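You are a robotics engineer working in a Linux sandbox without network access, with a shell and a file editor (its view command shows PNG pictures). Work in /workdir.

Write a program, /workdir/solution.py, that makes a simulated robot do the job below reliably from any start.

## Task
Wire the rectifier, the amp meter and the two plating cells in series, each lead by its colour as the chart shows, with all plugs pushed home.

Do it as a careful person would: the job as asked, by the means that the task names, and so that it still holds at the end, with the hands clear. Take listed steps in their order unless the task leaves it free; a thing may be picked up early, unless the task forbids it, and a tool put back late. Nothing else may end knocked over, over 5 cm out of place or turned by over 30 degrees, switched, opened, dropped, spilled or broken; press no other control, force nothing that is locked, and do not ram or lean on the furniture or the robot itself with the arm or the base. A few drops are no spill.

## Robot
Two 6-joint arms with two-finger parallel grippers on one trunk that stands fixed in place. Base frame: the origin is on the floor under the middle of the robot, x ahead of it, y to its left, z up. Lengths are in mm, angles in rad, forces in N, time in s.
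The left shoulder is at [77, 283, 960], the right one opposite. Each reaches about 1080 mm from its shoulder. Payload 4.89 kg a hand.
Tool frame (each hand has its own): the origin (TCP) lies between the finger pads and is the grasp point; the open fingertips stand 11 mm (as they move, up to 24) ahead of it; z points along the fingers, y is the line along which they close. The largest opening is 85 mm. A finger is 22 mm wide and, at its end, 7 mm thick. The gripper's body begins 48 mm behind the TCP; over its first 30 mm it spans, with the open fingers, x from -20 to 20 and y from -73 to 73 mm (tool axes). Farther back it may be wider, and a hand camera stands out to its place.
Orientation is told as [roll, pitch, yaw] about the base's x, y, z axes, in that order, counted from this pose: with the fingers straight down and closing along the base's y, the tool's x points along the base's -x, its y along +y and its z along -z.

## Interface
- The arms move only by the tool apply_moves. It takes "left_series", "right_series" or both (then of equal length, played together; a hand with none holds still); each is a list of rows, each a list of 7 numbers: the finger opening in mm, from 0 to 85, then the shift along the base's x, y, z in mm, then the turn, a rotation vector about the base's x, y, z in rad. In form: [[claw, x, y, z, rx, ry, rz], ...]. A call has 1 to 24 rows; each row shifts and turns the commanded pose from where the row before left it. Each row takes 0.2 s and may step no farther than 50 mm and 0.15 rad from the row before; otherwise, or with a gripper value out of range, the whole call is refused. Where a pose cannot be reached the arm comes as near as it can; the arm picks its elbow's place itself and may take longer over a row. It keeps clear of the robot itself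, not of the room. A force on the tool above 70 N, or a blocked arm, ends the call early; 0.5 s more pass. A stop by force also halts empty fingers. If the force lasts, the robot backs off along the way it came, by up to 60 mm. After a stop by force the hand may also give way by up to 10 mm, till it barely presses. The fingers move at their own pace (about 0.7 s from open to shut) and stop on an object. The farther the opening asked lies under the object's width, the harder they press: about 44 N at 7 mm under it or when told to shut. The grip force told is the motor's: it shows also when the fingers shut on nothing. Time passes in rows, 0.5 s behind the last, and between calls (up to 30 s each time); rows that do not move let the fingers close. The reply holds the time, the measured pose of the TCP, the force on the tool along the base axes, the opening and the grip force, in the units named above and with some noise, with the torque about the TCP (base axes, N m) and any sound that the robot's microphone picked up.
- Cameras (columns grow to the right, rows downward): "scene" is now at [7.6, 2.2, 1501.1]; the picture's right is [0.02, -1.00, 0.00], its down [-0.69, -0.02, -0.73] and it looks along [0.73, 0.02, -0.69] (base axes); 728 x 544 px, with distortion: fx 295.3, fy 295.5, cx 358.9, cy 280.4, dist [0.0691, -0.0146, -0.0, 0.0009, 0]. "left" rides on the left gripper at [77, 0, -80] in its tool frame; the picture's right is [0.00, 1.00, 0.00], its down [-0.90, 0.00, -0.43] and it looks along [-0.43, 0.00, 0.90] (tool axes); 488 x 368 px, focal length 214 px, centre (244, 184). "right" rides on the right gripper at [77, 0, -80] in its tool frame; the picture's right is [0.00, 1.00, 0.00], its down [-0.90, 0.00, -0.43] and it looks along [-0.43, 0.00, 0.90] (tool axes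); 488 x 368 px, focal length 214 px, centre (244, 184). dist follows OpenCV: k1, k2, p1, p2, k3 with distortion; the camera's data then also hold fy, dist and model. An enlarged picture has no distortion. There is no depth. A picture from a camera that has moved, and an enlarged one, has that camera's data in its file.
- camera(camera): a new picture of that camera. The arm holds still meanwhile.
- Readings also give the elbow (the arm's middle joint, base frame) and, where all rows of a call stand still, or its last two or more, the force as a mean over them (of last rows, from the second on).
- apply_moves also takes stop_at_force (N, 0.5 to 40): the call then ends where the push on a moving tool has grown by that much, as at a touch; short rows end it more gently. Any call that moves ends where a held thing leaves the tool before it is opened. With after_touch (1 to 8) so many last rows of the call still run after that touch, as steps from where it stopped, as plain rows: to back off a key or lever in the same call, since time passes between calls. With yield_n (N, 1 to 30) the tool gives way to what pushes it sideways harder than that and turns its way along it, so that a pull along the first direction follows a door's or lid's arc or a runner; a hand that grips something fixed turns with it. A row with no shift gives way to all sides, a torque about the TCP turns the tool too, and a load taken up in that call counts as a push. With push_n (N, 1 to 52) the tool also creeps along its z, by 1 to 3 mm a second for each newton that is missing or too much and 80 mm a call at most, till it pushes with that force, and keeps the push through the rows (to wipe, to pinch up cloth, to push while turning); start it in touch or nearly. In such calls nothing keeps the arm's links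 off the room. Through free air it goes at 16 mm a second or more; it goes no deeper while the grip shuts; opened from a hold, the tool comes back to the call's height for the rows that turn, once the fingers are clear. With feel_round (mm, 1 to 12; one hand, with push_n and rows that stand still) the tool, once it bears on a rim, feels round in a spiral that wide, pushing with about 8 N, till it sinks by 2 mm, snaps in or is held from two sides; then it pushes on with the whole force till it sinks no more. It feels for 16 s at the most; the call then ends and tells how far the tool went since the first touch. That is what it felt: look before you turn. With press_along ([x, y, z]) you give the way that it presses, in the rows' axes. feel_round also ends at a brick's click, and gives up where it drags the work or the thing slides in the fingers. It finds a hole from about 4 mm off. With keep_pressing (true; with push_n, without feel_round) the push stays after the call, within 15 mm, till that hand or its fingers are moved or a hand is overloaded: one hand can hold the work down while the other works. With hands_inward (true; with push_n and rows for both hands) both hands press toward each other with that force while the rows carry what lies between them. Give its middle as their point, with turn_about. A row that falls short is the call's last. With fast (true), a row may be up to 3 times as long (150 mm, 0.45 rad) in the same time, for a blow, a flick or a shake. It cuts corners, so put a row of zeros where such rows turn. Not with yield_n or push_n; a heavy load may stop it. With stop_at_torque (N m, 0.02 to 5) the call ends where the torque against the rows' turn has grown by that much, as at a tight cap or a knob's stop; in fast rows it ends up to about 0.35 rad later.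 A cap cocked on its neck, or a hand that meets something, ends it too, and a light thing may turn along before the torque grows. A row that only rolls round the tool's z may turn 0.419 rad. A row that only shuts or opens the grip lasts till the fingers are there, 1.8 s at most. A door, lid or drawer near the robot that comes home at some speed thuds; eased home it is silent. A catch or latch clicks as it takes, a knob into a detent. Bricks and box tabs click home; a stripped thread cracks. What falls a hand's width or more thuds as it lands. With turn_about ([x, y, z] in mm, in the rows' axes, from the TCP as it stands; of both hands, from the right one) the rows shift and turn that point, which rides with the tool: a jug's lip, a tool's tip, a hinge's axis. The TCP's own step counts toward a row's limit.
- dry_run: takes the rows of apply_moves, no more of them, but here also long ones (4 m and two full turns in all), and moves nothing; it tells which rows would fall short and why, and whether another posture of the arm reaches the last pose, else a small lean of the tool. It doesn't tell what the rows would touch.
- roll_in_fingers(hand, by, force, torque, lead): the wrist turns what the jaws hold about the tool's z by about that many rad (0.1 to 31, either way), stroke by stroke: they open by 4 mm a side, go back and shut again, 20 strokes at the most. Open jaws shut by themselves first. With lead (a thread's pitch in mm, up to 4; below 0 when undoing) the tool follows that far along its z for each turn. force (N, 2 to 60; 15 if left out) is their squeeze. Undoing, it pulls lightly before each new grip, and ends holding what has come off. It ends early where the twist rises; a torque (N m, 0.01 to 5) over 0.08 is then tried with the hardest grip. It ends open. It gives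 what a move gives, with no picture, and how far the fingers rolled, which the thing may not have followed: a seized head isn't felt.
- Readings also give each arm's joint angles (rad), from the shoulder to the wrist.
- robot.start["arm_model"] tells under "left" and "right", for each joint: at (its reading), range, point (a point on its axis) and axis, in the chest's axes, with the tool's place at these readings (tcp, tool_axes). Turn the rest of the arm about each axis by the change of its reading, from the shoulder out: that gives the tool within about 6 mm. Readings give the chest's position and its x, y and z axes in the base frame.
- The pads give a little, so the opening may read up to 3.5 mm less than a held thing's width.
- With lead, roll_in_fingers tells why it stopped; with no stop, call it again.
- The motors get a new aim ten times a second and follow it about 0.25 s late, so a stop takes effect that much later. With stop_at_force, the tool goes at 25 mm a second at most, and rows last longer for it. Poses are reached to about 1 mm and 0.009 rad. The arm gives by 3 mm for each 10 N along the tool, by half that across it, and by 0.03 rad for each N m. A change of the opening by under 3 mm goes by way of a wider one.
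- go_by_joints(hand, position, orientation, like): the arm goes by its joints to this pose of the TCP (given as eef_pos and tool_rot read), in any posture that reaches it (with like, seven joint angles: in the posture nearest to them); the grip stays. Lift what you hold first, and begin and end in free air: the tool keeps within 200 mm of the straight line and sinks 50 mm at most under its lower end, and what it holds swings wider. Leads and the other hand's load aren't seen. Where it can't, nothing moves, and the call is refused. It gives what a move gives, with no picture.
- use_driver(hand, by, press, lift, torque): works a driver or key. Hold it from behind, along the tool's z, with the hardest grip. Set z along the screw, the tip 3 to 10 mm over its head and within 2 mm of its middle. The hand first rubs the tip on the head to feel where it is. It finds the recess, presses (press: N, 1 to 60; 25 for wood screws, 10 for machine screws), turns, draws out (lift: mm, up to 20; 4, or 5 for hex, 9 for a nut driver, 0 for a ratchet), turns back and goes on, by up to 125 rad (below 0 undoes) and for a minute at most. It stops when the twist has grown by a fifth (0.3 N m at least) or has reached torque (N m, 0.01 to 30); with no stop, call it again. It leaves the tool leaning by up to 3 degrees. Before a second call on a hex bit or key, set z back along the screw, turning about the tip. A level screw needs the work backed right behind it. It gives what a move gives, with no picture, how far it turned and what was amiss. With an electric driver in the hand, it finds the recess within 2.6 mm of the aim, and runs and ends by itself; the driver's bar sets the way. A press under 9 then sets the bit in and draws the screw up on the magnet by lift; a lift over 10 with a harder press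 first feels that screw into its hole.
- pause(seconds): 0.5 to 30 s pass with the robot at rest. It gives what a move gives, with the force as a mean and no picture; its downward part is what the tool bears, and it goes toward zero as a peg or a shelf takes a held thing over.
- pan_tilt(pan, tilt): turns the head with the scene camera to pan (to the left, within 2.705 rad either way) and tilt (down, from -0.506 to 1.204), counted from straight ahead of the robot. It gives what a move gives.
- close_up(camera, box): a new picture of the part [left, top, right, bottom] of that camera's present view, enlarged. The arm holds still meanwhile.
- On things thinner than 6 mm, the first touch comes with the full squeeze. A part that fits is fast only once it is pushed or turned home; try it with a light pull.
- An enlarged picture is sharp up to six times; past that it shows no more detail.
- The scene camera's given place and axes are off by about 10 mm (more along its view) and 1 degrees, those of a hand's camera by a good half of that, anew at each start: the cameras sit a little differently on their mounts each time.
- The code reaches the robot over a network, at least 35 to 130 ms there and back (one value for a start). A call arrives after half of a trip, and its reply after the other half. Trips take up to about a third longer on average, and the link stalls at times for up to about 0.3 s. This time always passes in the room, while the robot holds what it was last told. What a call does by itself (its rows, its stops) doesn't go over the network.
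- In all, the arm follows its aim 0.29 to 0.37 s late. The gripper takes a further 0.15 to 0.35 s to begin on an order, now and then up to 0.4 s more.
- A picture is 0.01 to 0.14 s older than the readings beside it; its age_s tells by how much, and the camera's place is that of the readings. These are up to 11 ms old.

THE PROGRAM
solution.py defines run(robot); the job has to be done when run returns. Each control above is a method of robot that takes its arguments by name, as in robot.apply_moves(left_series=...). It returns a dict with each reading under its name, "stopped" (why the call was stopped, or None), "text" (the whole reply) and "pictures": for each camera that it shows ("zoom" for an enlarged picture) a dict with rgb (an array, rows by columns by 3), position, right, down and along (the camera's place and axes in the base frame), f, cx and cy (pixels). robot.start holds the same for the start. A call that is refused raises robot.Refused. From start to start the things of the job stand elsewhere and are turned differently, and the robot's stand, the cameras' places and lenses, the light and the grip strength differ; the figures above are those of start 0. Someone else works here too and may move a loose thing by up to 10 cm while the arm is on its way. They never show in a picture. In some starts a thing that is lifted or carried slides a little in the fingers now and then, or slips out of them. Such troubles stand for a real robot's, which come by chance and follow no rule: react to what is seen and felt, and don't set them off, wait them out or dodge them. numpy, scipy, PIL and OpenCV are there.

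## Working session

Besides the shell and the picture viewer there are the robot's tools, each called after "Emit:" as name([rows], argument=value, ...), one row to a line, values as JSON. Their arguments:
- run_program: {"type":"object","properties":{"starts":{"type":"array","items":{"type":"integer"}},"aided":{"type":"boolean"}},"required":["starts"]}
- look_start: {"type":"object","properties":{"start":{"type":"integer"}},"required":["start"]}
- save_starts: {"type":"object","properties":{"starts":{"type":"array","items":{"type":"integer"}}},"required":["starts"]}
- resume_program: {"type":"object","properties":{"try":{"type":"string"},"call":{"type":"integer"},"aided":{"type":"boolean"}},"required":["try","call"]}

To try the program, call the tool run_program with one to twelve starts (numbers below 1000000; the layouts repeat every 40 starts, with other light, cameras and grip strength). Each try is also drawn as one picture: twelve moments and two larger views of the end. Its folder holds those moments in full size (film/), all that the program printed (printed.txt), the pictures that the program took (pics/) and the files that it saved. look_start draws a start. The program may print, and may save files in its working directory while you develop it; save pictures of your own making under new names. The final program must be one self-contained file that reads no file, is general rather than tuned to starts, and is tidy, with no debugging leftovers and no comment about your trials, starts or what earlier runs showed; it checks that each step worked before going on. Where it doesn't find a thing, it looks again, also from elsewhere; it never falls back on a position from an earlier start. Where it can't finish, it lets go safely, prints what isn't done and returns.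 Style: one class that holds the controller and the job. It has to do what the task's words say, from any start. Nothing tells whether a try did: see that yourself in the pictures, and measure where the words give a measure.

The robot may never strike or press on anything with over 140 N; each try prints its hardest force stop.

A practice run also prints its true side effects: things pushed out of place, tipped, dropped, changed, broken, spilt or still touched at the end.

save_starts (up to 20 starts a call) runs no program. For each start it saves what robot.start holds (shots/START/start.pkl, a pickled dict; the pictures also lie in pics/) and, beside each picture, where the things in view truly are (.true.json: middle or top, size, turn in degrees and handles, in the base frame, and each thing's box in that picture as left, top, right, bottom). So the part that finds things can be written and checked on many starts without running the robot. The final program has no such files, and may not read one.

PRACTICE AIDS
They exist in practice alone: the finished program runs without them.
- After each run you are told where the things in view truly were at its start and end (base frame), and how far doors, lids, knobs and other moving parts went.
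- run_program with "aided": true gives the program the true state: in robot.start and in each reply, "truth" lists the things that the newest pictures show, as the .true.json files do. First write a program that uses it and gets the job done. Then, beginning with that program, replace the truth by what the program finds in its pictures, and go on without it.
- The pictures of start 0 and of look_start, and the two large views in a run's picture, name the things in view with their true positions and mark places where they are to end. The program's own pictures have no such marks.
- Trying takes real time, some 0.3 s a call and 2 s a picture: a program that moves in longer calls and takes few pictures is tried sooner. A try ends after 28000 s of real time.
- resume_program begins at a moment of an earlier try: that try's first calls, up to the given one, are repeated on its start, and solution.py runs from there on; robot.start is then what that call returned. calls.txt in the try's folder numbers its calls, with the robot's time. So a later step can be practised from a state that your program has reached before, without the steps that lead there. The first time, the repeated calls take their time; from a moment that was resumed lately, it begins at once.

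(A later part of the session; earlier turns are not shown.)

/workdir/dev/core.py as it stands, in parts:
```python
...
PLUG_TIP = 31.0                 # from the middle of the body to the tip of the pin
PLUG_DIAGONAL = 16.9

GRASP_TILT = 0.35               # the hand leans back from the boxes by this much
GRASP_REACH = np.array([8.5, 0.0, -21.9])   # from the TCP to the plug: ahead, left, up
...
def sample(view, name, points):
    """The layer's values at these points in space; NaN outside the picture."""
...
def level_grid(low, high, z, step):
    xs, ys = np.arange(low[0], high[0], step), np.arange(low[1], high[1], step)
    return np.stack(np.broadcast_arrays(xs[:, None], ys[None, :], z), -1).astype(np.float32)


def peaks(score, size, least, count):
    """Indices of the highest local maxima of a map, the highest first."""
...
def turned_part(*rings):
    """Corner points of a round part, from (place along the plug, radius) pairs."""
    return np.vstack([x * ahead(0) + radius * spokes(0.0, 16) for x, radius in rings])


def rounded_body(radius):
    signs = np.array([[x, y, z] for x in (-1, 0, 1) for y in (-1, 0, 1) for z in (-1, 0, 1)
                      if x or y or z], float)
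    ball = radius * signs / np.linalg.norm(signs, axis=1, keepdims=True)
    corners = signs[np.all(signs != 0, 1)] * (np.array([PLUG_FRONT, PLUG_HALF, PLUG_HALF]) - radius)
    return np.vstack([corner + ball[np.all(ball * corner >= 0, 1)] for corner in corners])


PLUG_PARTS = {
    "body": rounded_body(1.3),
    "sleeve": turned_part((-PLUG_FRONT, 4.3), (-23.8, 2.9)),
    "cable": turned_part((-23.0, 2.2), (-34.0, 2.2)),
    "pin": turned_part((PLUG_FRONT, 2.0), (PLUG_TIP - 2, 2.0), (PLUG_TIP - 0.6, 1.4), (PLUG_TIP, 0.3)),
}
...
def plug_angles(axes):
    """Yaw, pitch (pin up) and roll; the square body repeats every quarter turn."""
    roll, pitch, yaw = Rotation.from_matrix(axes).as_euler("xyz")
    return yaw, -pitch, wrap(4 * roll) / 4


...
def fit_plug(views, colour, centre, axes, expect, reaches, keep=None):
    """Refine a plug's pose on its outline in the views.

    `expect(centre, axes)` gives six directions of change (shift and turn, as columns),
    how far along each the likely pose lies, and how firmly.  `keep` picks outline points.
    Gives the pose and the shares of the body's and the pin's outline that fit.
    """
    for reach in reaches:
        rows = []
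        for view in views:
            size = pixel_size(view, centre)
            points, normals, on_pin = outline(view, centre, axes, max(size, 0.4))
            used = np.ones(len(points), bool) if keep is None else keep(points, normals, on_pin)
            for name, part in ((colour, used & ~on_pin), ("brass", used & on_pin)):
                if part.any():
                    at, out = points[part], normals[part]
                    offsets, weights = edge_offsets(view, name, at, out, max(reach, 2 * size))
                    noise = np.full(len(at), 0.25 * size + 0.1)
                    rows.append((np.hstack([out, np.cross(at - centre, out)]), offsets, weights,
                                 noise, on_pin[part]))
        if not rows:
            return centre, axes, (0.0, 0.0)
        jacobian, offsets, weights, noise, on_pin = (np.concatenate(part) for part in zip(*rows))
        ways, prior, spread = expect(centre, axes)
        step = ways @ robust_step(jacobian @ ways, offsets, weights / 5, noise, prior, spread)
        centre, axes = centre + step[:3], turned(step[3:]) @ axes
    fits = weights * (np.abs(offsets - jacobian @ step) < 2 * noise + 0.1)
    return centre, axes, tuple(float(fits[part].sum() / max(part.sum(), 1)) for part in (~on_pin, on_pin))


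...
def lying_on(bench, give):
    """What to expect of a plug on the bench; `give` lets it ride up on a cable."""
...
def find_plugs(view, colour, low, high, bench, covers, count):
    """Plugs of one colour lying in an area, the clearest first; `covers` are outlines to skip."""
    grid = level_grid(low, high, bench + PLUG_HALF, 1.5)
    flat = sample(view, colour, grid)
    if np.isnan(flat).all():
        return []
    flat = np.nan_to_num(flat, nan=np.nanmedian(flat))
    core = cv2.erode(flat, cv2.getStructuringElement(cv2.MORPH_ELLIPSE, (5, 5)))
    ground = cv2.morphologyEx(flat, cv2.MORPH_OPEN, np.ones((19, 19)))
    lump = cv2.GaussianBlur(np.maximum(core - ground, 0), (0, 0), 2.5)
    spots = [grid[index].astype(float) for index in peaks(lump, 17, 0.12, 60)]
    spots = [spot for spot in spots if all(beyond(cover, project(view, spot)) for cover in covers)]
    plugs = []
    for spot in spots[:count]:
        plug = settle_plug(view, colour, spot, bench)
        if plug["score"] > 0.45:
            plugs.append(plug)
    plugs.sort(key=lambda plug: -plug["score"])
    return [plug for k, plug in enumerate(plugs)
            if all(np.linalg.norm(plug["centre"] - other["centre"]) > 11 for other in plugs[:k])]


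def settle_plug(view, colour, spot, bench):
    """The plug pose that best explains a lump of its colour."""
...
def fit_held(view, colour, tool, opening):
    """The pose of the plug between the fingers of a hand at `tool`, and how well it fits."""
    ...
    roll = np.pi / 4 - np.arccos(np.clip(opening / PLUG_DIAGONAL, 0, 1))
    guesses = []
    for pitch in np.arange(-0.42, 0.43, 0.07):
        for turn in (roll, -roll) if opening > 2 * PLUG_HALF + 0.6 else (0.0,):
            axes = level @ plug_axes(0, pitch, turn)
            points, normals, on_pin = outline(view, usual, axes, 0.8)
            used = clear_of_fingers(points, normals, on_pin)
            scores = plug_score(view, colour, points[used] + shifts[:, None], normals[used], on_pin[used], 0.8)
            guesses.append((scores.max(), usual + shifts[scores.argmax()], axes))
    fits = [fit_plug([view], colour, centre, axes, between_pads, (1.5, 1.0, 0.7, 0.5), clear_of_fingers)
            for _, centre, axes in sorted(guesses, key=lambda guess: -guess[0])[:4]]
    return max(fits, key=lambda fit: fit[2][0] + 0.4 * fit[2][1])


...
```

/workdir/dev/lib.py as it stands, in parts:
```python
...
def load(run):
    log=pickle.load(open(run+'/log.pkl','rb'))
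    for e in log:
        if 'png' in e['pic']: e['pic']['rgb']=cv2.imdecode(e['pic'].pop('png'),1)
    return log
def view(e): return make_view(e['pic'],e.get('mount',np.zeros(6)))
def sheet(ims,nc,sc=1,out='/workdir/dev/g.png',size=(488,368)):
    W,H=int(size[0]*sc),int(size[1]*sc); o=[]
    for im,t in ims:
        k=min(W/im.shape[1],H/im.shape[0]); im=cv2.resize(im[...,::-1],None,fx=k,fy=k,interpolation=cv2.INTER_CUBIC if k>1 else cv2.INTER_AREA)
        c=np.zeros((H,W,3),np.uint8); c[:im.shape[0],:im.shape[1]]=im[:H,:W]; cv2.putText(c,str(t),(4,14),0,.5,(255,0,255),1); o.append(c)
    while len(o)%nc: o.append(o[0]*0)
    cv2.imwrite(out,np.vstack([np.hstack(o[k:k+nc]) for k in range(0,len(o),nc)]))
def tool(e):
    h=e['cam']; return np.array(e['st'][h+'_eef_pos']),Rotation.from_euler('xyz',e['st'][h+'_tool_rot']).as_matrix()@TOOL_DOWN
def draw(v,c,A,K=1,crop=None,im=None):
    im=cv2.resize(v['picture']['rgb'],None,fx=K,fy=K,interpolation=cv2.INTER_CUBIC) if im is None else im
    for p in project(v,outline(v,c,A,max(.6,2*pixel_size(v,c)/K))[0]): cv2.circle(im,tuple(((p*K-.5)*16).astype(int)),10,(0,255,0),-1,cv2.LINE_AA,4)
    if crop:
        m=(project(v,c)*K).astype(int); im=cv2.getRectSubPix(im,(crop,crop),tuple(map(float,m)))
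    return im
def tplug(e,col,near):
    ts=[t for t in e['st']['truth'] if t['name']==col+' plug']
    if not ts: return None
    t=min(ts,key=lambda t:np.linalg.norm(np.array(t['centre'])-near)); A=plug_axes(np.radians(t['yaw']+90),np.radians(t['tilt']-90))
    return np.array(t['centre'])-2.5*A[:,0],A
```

View /workdir/dev/g.png

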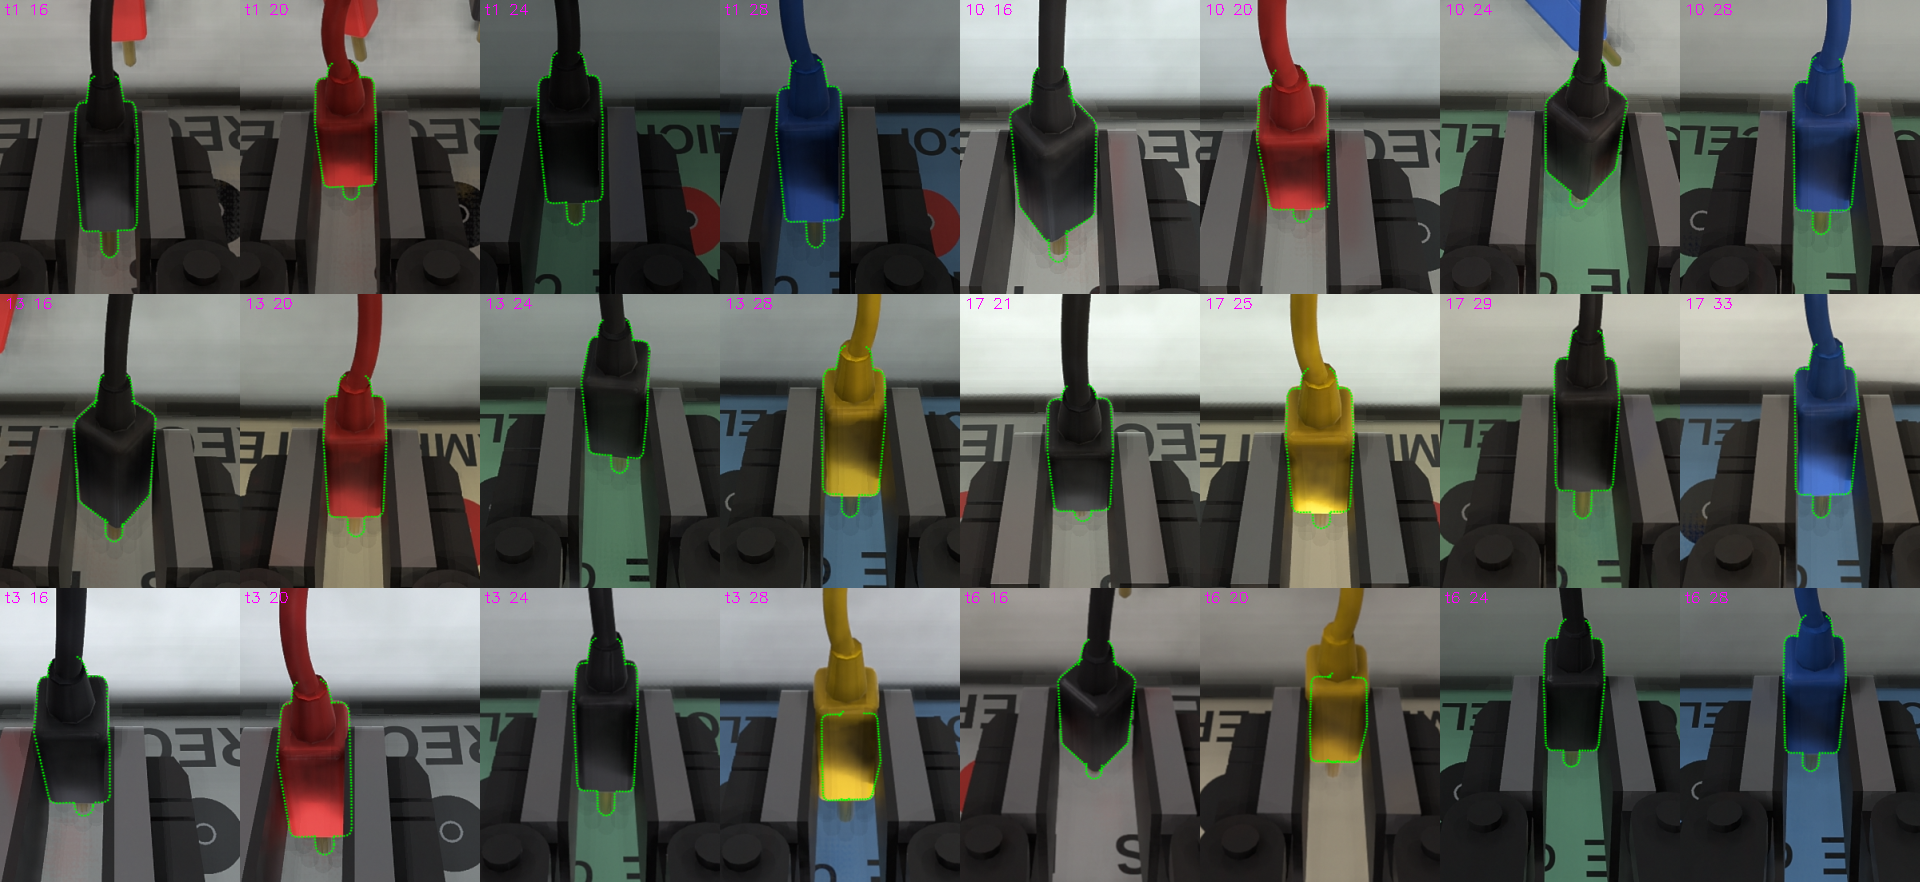

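```bash
cd /workdir/dev && python - <<'EOF'
import re
s=open('core.py').read()
s=s.replace('''                    noise = np.full(len(at), 0.25 * size + 0.1)
                    rows.append((np.hstack([out, np.cross(at - centre, out)]), offsets, weights,
                                 noise, on_pin[part]))
        if not rows:
            return centre, axes, (0.0, 0.0)
        jacobian, offsets, weights, noise, on_pin = (np.concatenate(part) for part in zip(*rows))''','''                    rows.append((np.hstack([out, np.cross(at - centre, out)]), offsets + EDGE_BIAS * size,
                                 weights, np.full(len(at), 0.25 * size + 0.1)))
        if not rows:
            return centre, axes, np.zeros(1)
        jacobian, offsets, weights, noise = (np.concatenate(part) for part in zip(*rows))''')
s=s.replace('''    fits = weights * (np.abs(offsets - jacobian @ step) < 2 * noise + 0.1)
    return centre, axes, tuple(float(fits[part].sum() / max(part.sum(), 1)) for part in (~on_pin, on_pin))''','''    return centre, axes, weights * (np.abs(offsets - jacobian @ step) < 2 * noise + 0.1)''')
s=s.replace("    Gives the pose and the shares of the body's and the pin's outline that fit.","    Gives the pose and, from 0 to 1, how well each point of the outline fits.")
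s=s.replace('''            guesses.append((scores.max(), usual + shifts[scores.argmax()], axes))''','''            guesses.append((scores.max() * np.sqrt(used.sum()), usual + shifts[scores.argmax()], axes))''')
s=s.replace("    return max(fits, key=lambda fit: fit[2][0] + 0.4 * fit[2][1])","    return max(fits, key=lambda fit: fit[2].sum() * fit[2].mean())")
s=s.replace("PLUG_DIAGONAL = 16.9\n","PLUG_DIAGONAL = 16.9\nEDGE_BIAS = 0.0                 # pixels by which a plug's edges seem to lie too far in\n")
open('core.py','w').write(s)
EOF
cat > e_tune.py <<'EOF'
from lib import *
import core
data=[]
for run in sorted(glob.glob('../runs/008_*')):
    log=load(run)
    for i,e in enumerate(log):
        if not e['tag'].startswith('held'): continue
        col=e['tag'].split()[1]; h=e['cam']; b={'left':741,'right':739.3}[h]
        vs=[view(log[i-3]),view(log[i-2])]; p0=tool(log[i-2])[0]; T=tplug(log[i-2],col,p0)
        ps=find_plugs(vs[0],col,T[0]-60,T[0]+60,b,[],3)
        p=min(ps,key=lambda p:np.linalg.norm(p['centre']-T[0]))
        data.append((col,h,b,vs,p,T,e,view(e)))
def parts(r=1.3,s0=4.3,s1=2.9,sl=23.8,tip=31):
    core.PLUG_PARTS.update(body=rounded_body(r),sleeve=turned_part((-14,s0),(-sl,s1)),pin=turned_part((14,2.0),(tip-2,2.0),(tip-.6,1.4),(tip,.3)))
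def ev():
    a=[];bb=[];q=[];q2=[]
    for col,h,b,vs,p,T,e,v in data:
        c,A,f=fit_plug(vs,col,p['centre'],p['axes'],lying_on(b,2),(3,2,1.2)); a.append(c-T[0]-[0,0,b-740]); q2.append(f.mean())
        c,A,f=fit_held(v,col,tool(e),e['st'][h+'_finger_gap']); T=tplug(e,col,c); q.append(f.mean())
        d=c+31*A[:,0]-T[0]-31*T[1][:,0]-[0,0,b-740]
        bb.append([d[0] if abs(d[1])<3.8 else np.nan,d[2],np.degrees(plug_angles(A)[1]-plug_angles(T[1])[1])])
    return f"2v {np.mean(a,0)} sd {np.std(a,0)} q {np.mean(q2):.2f}| held x,z,pitch {np.nanmean(bb,0)} sd {np.nanstd(bb,0)} max {np.nanmax(np.abs(bb),0)} q {np.mean(q):.3f} {np.min(q):.2f}"
for eb in (0,.15,.3,.45):
    core.EDGE_BIAS=eb; parts(); print(eb,ev())
core.EDGE_BIAS=.3
for k in (dict(r=.9),dict(r=1.8),dict(sl=23),dict(sl=24.6),dict(s0=4.0),dict(s0=4.6),dict(s1=2.6),dict(s1=3.2),dict(tip=30.3),dict(tip=31.7)):
    parts(**k); print(k,ev())
EOF
python e_tune.py
```

```text
Traceback (most recent call last):
  File "/workdir/dev/e_tune.py", line 11, in <module>
    p=min(ps,key=lambda p:np.linalg.norm(p['centre']-T[0]))
ValueError: min() iterable argument is empty
```

```bash
cd /workdir/dev && cat > x.py <<'EOF'
from lib import *
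log=load('../runs/008_start1')
e=log[13]; v=view(e); T=tplug(e,'black',tool(e)[0]); print(e['tag'],T[0])
grid=level_grid(T[0]-60,T[0]+60,747,1.5); flat=sample(v,'black',grid); flat=np.nan_to_num(flat,nan=np.nanmedian(flat))
core=cv2.erode(flat,cv2.getStructuringElement(cv2.MORPH_ELLIPSE,(5,5))); ground=cv2.morphologyEx(flat,cv2.MORPH_OPEN,np.ones((19,19)))
lump=cv2.GaussianBlur(np.maximum(core-ground,0),(0,0),2.5)
for i in peaks(lump,17,.12,60): print(grid[i],lump[i],settle_plug(v,'black',grid[i].astype(float),741)['score'])
n=lambda a:cv2.cvtColor(cv2.normalize(a,None,0,255,cv2.NORM_MINMAX).astype(np.uint8),cv2.COLOR_GRAY2RGB)
sheet([(draw(v,*T),''),(n(flat),'flat'),(n(lump),'lump')],3,1.2)
EOF
python x.py
```

```text
pre1 [800.5  206.04 746.  ]
[824.5  146.04 747.  ] 1.0207052 0.20408017933368683
[740.5  264.54 747.  ] 0.9038027 0.3776262700557709
[760.   146.04 747.  ] 0.8474207 0.2764098644256592
[797.5  206.04 747.  ] 0.56831455 0.9365308284759521
[859.   164.04 747.  ] 0.31921285 0.4430849850177765
[740.5  206.04 747.  ] 0.24984317 0.3666920065879822
```

View /workdir/dev/g.png

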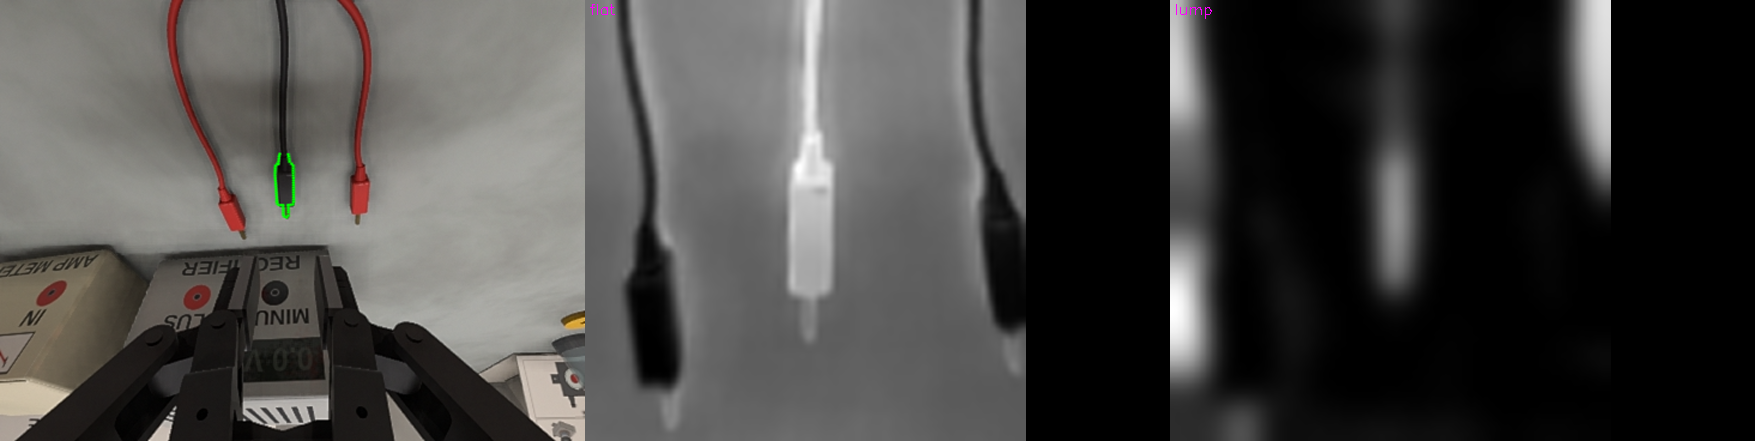

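```bash
cd /workdir/dev && sed -i 's/    flat = np.nan_to_num(flat, nan=np.nanmedian(flat))/    flat = np.fmax(flat, np.nanmedian(flat))/' core.py && python e_tune.py && python e_plugs.py ../runs/008_*
```

```text
0 2v [ 2.19 -0.28 -2.13] sd [1.35 0.99 1.28] q 0.85| held x,z,pitch [ 2.63 -0.28  2.4 ] sd [2.3  0.63 2.06] max [6.98 1.17 8.5 ] q 0.821 0.71
0.15 2v [ 1.38 -0.31 -1.25] sd [1.2  0.87 1.04] q 0.89| held x,z,pitch [ 2.26 -0.09  2.26] sd [2.21 0.61 2.02] max [6.56 1.2  8.34] q 0.826 0.72
0.3 2v [ 0.65 -0.31 -0.48] sd [1.08 0.81 0.87] q 0.91| held x,z,pitch [1.89 0.1  2.2 ] sd [2.18 0.61 2.  ] max [6.16 1.41 8.21] q 0.832 0.72
0.45 2v [-0.1  -0.31  0.32] sd [1.02 0.8  0.84] q 0.92| held x,z,pitch [1.9  0.29 2.45] sd [2.23 0.65 2.09] max [5.65 1.61 7.75] q 0.828 0.72
{'r': 0.9} 2v [ 0.99 -0.31 -0.87] sd [1.01 0.82 0.84] q 0.91| held x,z,pitch [ 3.48 -0.74  2.55] sd [2.43 0.75 2.23] max [7.68 1.95 9.  ] q 0.830 0.72
{'r': 1.8} 2v [ 0.19 -0.33  0.1 ] sd [1.13 0.8  0.96] q 0.90| held x,z,pitch [-0.49  1.47  1.6 ] sd [2.47 0.55 2.46] max [4.09 2.67 8.3 ] q 0.814 0.73
{'sl': 23} 2v [ 0.6  -0.33 -0.49] sd [1.06 0.8  0.88] q 0.91| held x,z,pitch [2.43 0.26 3.44] sd [2.39 0.78 2.71] max [ 7.07  2.31 11.76] q 0.807 0.69
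{'sl': 24.6} 2v [ 0.8  -0.32 -0.49] sd [1.12 0.81 0.91] q 0.91| held x,z,pitch [ 1.48 -0.02  1.23] sd [1.8  0.59 1.58] max [5.41 1.26 4.86] q 0.837 0.75
{'s0': 4.0} 2v [ 0.55 -0.31 -0.41] sd [1.1  0.81 0.87] q 0.91| held x,z,pitch [1.8  0.16 2.23] sd [2.17 0.64 1.87] max [5.31 1.46 7.12] q 0.832 0.73
{'s0': 4.6} 2v [ 0.8  -0.33 -0.56] sd [1.04 0.79 0.84] q 0.92| held x,z,pitch [1.85 0.09 2.08] sd [2.25 0.61 2.11] max [6.58 1.41 8.55] q 0.826 0.70
{'s1': 2.6} 2v [ 0.44 -0.32 -0.4 ] sd [1.1  0.82 0.89] q 0.91| held x,z,pitch [2.1  0.43 3.23] sd [2.48 0.71 2.45] max [6.02 1.74 9.43] q 0.804 0.70
{'s1': 3.2} 2v [ 0.93 -0.33 -0.58] sd [1.11 0.81 0.92] q 0.91| held x,z,pitch [ 2.07 -0.1   1.63] sd [2.37 0.72 2.21] max [7.78 1.96 8.7 ] q 0.806 0.70
{'tip': 30.3} 2v [ 0.76 -0.32 -0.56] sd [1.06 0.8  0.86] q 0.92| held x,z,pitch [2.14 0.12 2.5 ] sd [1.87 0.65 1.67] max [6.16 1.5  8.2 ] q 0.849 0.73
{'tip': 31.7} 2v [ 0.6  -0.31 -0.44] sd [1.11 0.81 0.9 ] q 0.90| held x,z,pitch [2.09 0.19 2.69] sd [2.33 0.67 2.39] max [6.21 1.97 8.31] q 0.804 0.71
_start1 plugs 700 1.0s red 0.93:1mm,0d 0.93:1mm,-1d | yel 0.94:2mm,-0d 0.93:2mm,-1d | blu 0.87:2mm,-1d 0.86:4mm,-1d,r43 | bla 0.93:3mm,0d 0.92:1mm,0d 0.57:198mm,-51d 0.52:172mm,-167d 0.50:309mm,24d
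_start1 plugs2 700 1.1s red 0.94:2mm,-0d 0.92:1mm,-0d | yel 0.94:2mm,-0d 0.93:2mm,-1d 0.45:126mm,63d | blu 0.87:2mm,-1d 0.86:2mm,-0d | bla 0.92:3mm,-0d 0.56:198mm,-49d 0.52:172mm,-167d 0.48:321mm,-177d
start10 plugs 620 1.0s red 0.89:35mm,9d,r30 0.89:45mm,9d,r31 0.55:187mm,88d,r44 | yel 0.90:44mm,6d 0.90:53mm,7d | blu 0.85:30mm,5d,r-24 0.85:16mm,4d,r-36 | bla 0.89:40mm,10d,r38 0.88:35mm,9d 0.62:199mm,-94d 0.60:159mm,61d 0.56:208mm,-91d
start10 plugs2 620 1.0s red 0.89:35mm,9d,r31 0.89:45mm,9d,r32 0.55:186mm,87d | yel 0.90:44mm,6d,r-16 0.90:53mm,7d | blu 0.83:16mm,4d,r-27 0.83:31mm,6d,r-20 | bla 0.91:41mm,10d 0.83:35mm,9d,r16 0.63:292mm,55d,r26 0.60:181mm,-98d,r29 0.60:164mm,56d 0.46:228mm,-2d,r-40
start13 plugs 664 1.0s red 0.92:2mm,-0d,r21 0.92:1mm,-0d,r17 | yel 0.92:1mm,0d 0.92:2mm,0d | blu 0.86:2mm,-0d 0.85:1mm,0d | bla 0.92:3mm,-0d,r29 0.91:1mm,-0d,r-28 0.53:243mm,-153d
start13 plugs2 664 1.0s red 0.92:1mm,0d,r15 0.92:1mm,-0d,r18 | yel 0.92:1mm,-0d 0.92:1mm,0d | blu 0.86:1mm,-0d 0.86:2mm,-0d | bla 0.93:2mm,-0d 0.89:2mm,0d,r33 0.54:241mm,-153d
start17 plugs 619 0.9s red 0.89:2mm,0d,r21 0.88:2mm,0d,r15 | yel 0.88:1mm,-0d 0.87:2mm,-0d | blu 0.84:3mm,-1d,r-37 0.83:3mm,-1d,r-44 | bla 0.90:3mm,-0d 0.88:1mm,0d 0.58:141mm,-72d 0.53:196mm,-168d 0.51:197mm,-95d,r22
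start17 plugs2 619 0.9s red 0.89:2mm,0d,r21 0.88:2mm,0d,r15 | yel 0.87:1mm,-0d 0.86:1mm,-0d | blu 0.84:3mm,-2d,r-41 0.83:3mm,-1d,r-36 | bla 0.91:2mm,-0d 0.88:2mm,0d 0.58:143mm,-73d 0.52:199mm,-167d 0.51:194mm,-94d,r23
_start3 plugs 606 0.9s red 0.90:43mm,11d,r23 0.89:58mm,11d,r21 0.46:170mm,89d,r33 | yel 0.91:55mm,9d 0.90:43mm,9d,r-16 | blu 0.83:45mm,13d 0.80:48mm,9d | bla 0.90:72mm,10d 0.86:40mm,13d 0.69:330mm,49d 0.66:228mm,95d 0.63:298mm,51d 0.59:193mm,-61d,r-37
_start3 plugs2 606 0.9s red 0.89:43mm,17d,r24 0.89:57mm,12d,r23 0.45:169mm,-86d,r-32 | yel 0.90:44mm,9d 0.89:55mm,10d | blu 0.84:38mm,7d,r-22 0.84:50mm,2d,r-22 | bla 0.89:72mm,10d 0.86:41mm,13d 0.68:330mm,47d 0.62:298mm,48d 0.62:234mm,-47d 0.58:248mm,-100d
_start6 plugs 631 1.0s red 0.91:1mm,0d 0.90:1mm,-0d | yel 0.91:1mm,0d 0.91:1mm,0d | blu 0.85:2mm,0d 0.81:1mm,1d | bla 0.91:1mm,0d,r26 0.90:1mm,-0d,r-32 0.59:216mm,-165d 0.58:178mm,-30d,r-44 0.57:300mm,113d,r-40 0.54:149mm,85d
_start6 plugs2 631 1.0s red 0.91:1mm,0d 0.90:1mm,-0d | yel 0.91:1mm,1d 0.90:1mm,-0d | blu 0.85:2mm,1d 0.82:1mm,1d | bla 0.91:1mm,0d,r-19 0.89:2mm,0d 0.60:217mm,-160d 0.58:177mm,-25d,r-44 0.58:301mm,117d,r-38
```

```bash
cd /workdir/dev && python - <<'EOF'
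s=open('e_tune.py').read()
s=s[:s.index('for eb in')]+'''core.EDGE_BIAS=.35
for r in (1.2,1.45):
  for sl in (24.6,25.2,26):
    for s1 in (2.7,3.0):
      for tip in (29.8,30.4):
        k=dict(r=r,sl=sl,s1=s1,tip=tip); parts(**k); print(list(k.values()),ev().split('|')[1])
'''
open('e_tune2.py','w').write(s)
EOF
python e_tune2.py
```

```text
[1.2, 24.6, 2.7, 29.8]  held x,z,pitch [2.24 0.03 2.41] sd [1.45 0.69 0.87] max [5.5  1.5  4.84] q 0.861 0.79
[1.2, 24.6, 2.7, 30.4]  held x,z,pitch [1.91 0.01 2.01] sd [1.7  0.65 1.31] max [5.76 1.4  5.17] q 0.852 0.80
[1.2, 24.6, 3.0, 29.8]  held x,z,pitch [2.95 0.02 2.79] sd [2.33 1.31 2.94] max [11.04  5.39 16.23] q 0.835 0.45
[1.2, 24.6, 3.0, 30.4]  held x,z,pitch [2.49 0.11 2.35] sd [2.33 1.77 3.64] max [10.1   8.06 18.71] q 0.826 0.44
[1.2, 25.2, 2.7, 29.8]  held x,z,pitch [ 2.33 -0.1   2.2 ] sd [1.39 0.67 0.92] max [5.19 1.33 4.79] q 0.859 0.80
[1.2, 25.2, 2.7, 30.4]  held x,z,pitch [ 1.94 -0.11  1.67] sd [1.61 0.63 1.29] max [5.79 1.2  5.14] q 0.848 0.77
[1.2, 25.2, 3.0, 29.8]  held x,z,pitch [ 3.31 -0.26  2.61] sd [2.54 0.9  2.35] max [12.04  2.43 12.72] q 0.803 0.47
[1.2, 25.2, 3.0, 30.4]  held x,z,pitch [ 2.83 -0.28  1.91] sd [2.64 0.87 2.61] max [11.91  2.45 12.55] q 0.795 0.46
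[1.2, 26, 2.7, 29.8]  held x,z,pitch [3.02 0.04 3.17] sd [2.43 1.43 4.2 ] max [11.59  5.97 22.82] q 0.808 0.39
[1.2, 26, 2.7, 30.4]  held x,z,pitch [1.15 0.02 1.07] sd [4.29 1.52 2.82] max [15.97  6.61 10.97] q 0.817 0.65
[1.2, 26, 3.0, 29.8]  held x,z,pitch [ 3.4  -0.03  3.06] sd [2.56 1.81 2.93] max [10.66  7.46 16.34] q 0.740 0.46
[1.2, 26, 3.0, 30.4]  held x,z,pitch [ 3.11 -0.15  2.26] sd [2.48 1.96 3.35] max [ 9.96  8.31 16.43] q 0.743 0.45
[1.45, 24.6, 2.7, 29.8]  held x,z,pitch [1.26 0.59 2.02] sd [1.43 0.62 0.79] max [3.7  1.98 3.98] q 0.859 0.80
[1.45, 24.6, 2.7, 30.4]  held x,z,pitch [0.99 0.59 1.62] sd [1.74 0.6  1.25] max [4.17 1.94 4.79] q 0.852 0.79
[1.45, 24.6, 3.0, 29.8]  held x,z,pitch [2.08 0.47 2.33] sd [2.54 0.87 2.57] max [11.45  3.3  13.95] q 0.808 0.47
[1.45, 24.6, 3.0, 30.4]  held x,z,pitch [1.71 0.53 2.2 ] sd [2.8  0.82 3.17] max [11.48  3.29 13.95] q 0.804 0.46
[1.45, 25.2, 2.7, 29.8]  held x,z,pitch [1.43 0.49 1.93] sd [1.46 0.61 0.86] max [4.42 1.86 4.28] q 0.852 0.79
[1.45, 25.2, 2.7, 30.4]  held x,z,pitch [0.89 0.46 1.39] sd [1.55 0.58 1.29] max [4.23 1.8  4.87] q 0.846 0.76
[1.45, 25.2, 3.0, 29.8]  held x,z,pitch [2.16 0.61 2.63] sd [2.42 2.05 3.77] max [ 9.8   9.84 19.91] q 0.764 0.46
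[1.45, 25.2, 3.0, 30.4]  held x,z,pitch [1.91 0.29 1.73] sd [2.85 0.87 2.75] max [11.68  2.73 12.64] q 0.766 0.46
[1.45, 26, 2.7, 29.8]  held x,z,pitch [1.83 0.37 2.13] sd [1.65 0.75 0.86] max [4.76 1.87 4.53] q 0.812 0.74
[1.45, 26, 2.7, 30.4]  held x,z,pitch [1.58 0.47 2.25] sd [2.1  0.59 2.7 ] max [ 7.12  1.72 12.2 ] q 0.803 0.66
[1.45, 26, 3.0, 29.8]  held x,z,pitch [2.47 0.29 2.55] sd [2.77 2.22 3.28] max [ 9.99  8.07 16.12] q 0.717 0.42
[1.45, 26, 3.0, 30.4]  held x,z,pitch [ 2.58 -0.09  1.83] sd [2.76 1.73 3.07] max [11.06  5.71 12.49] q 0.718 0.45
```

```bash
cd /workdir/dev && nproc && python - <<'EOF'
s=open('core.py').read()
s=s.replace("scores.max() * np.sqrt(used.sum()), usual","scores.max(), usual")
s=s.replace("sorted(guesses, key=lambda guess: -guess[0])[:4]]","sorted(guesses, key=lambda guess: -guess[0])[:10]]")
s=s.replace("EDGE_BIAS = 0.0 ","EDGE_BIAS = 0.35")
open('core.py','w').write(s)
s=open('e_tune.py').read()
s=s[:s.index('def parts')]+'''
from multiprocessing import Pool
cv2.setNumThreads(1)
def parts(r,s0,s1,sl,tip,front,rear,pr):
    b=rounded_body(r); b[:,0]+=np.where(b[:,0]>0,front-14,14-rear)
    core.PLUG_PARTS.update(body=b,sleeve=turned_part((-rear,s0),(-sl,s1)),pin=turned_part((front,pr),(tip-2,pr),(tip-.6,.7*pr),(tip,.3)))
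def ev(k):
    parts(**k); bb=[];q=[]
    for col,h,b,vs,p,T,e,v in data:
        c,A,f=fit_held(v,col,tool(e),e['st'][h+'_finger_gap']); T=tplug(e,col,c); q.append(f.mean())
        d=c+31*A[:,0]-T[0]-31*T[1][:,0]-[0,0,b-740]
        bb.append([d[0] if abs(d[1])<3.8 else np.nan,d[2],np.degrees(plug_angles(A)[1]-plug_angles(T[1])[1])])
    bb=np.array(bb); cost=np.nanmean((bb/[2,.6,1.5])**2,0).sum()+20*(1-np.mean(q))
    return cost,f"{np.nanmean(bb,0)} sd {np.nanstd(bb,0)} max {np.nanmax(np.abs(bb),0)} q {np.mean(q):.3f} {np.min(q):.2f}"
k=dict(r=1.35,s0=4.3,s1=2.7,sl=24.8,tip=30.2,front=14,rear=14,pr=2); st=dict(r=.12,s0=.25,s1=.12,sl=.4,tip=.4,front=.3,rear=.3,pr=.15)
best=ev(k); print(best,flush=True)
with Pool() as P:
  for it in range(8):
    c=[dict(k,**{n:round(k[n]+s*st[n],2)}) for n in k for s in(1,-1)]
    r=P.map(ev,c); i=int(np.argmin([x[0] for x in r]))
    if r[i][0]>=best[0]: break
    k,best=c[i],r[i]; print(k,best,flush=True)
'''
open('e_tune2.py','w').write(s)
EOF
OMP_NUM_THREADS=1 timeout 550 python e_tune2.py
```

```text
2
(np.float64(11.1977064648376), '[1.39 0.08 1.61] sd [1.55 1.36 1.37] max [4.71 5.73 4.81] q 0.852 0.76')
{'r': 1.35, 's0': 4.3, 's1': 2.7, 'sl': 24.8, 'tip': 30.2, 'front': 14, 'rear': 14.3, 'pr': 2} (np.float64(7.601419230235391), '[2.09 0.06 1.84] sd [1.59 0.62 1.03] max [4.87 1.42 4.58] q 0.859 0.79')
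{'r': 1.47, 's0': 4.3, 's1': 2.7, 'sl': 24.8, 'tip': 30.2, 'front': 14, 'rear': 14.3, 'pr': 2} (np.float64(6.786556333179232), '[1.48 0.34 1.62] sd [1.51 0.6  0.91] max [4.07 1.7  3.95] q 0.859 0.79')
{'r': 1.47, 's0': 4.3, 's1': 2.82, 'sl': 24.8, 'tip': 30.2, 'front': 14, 'rear': 14.3, 'pr': 2} (np.float64(6.419791936758728), '[1.58 0.25 1.5 ] sd [1.44 0.59 0.86] max [3.92 1.58 3.6 ] q 0.858 0.80')
```

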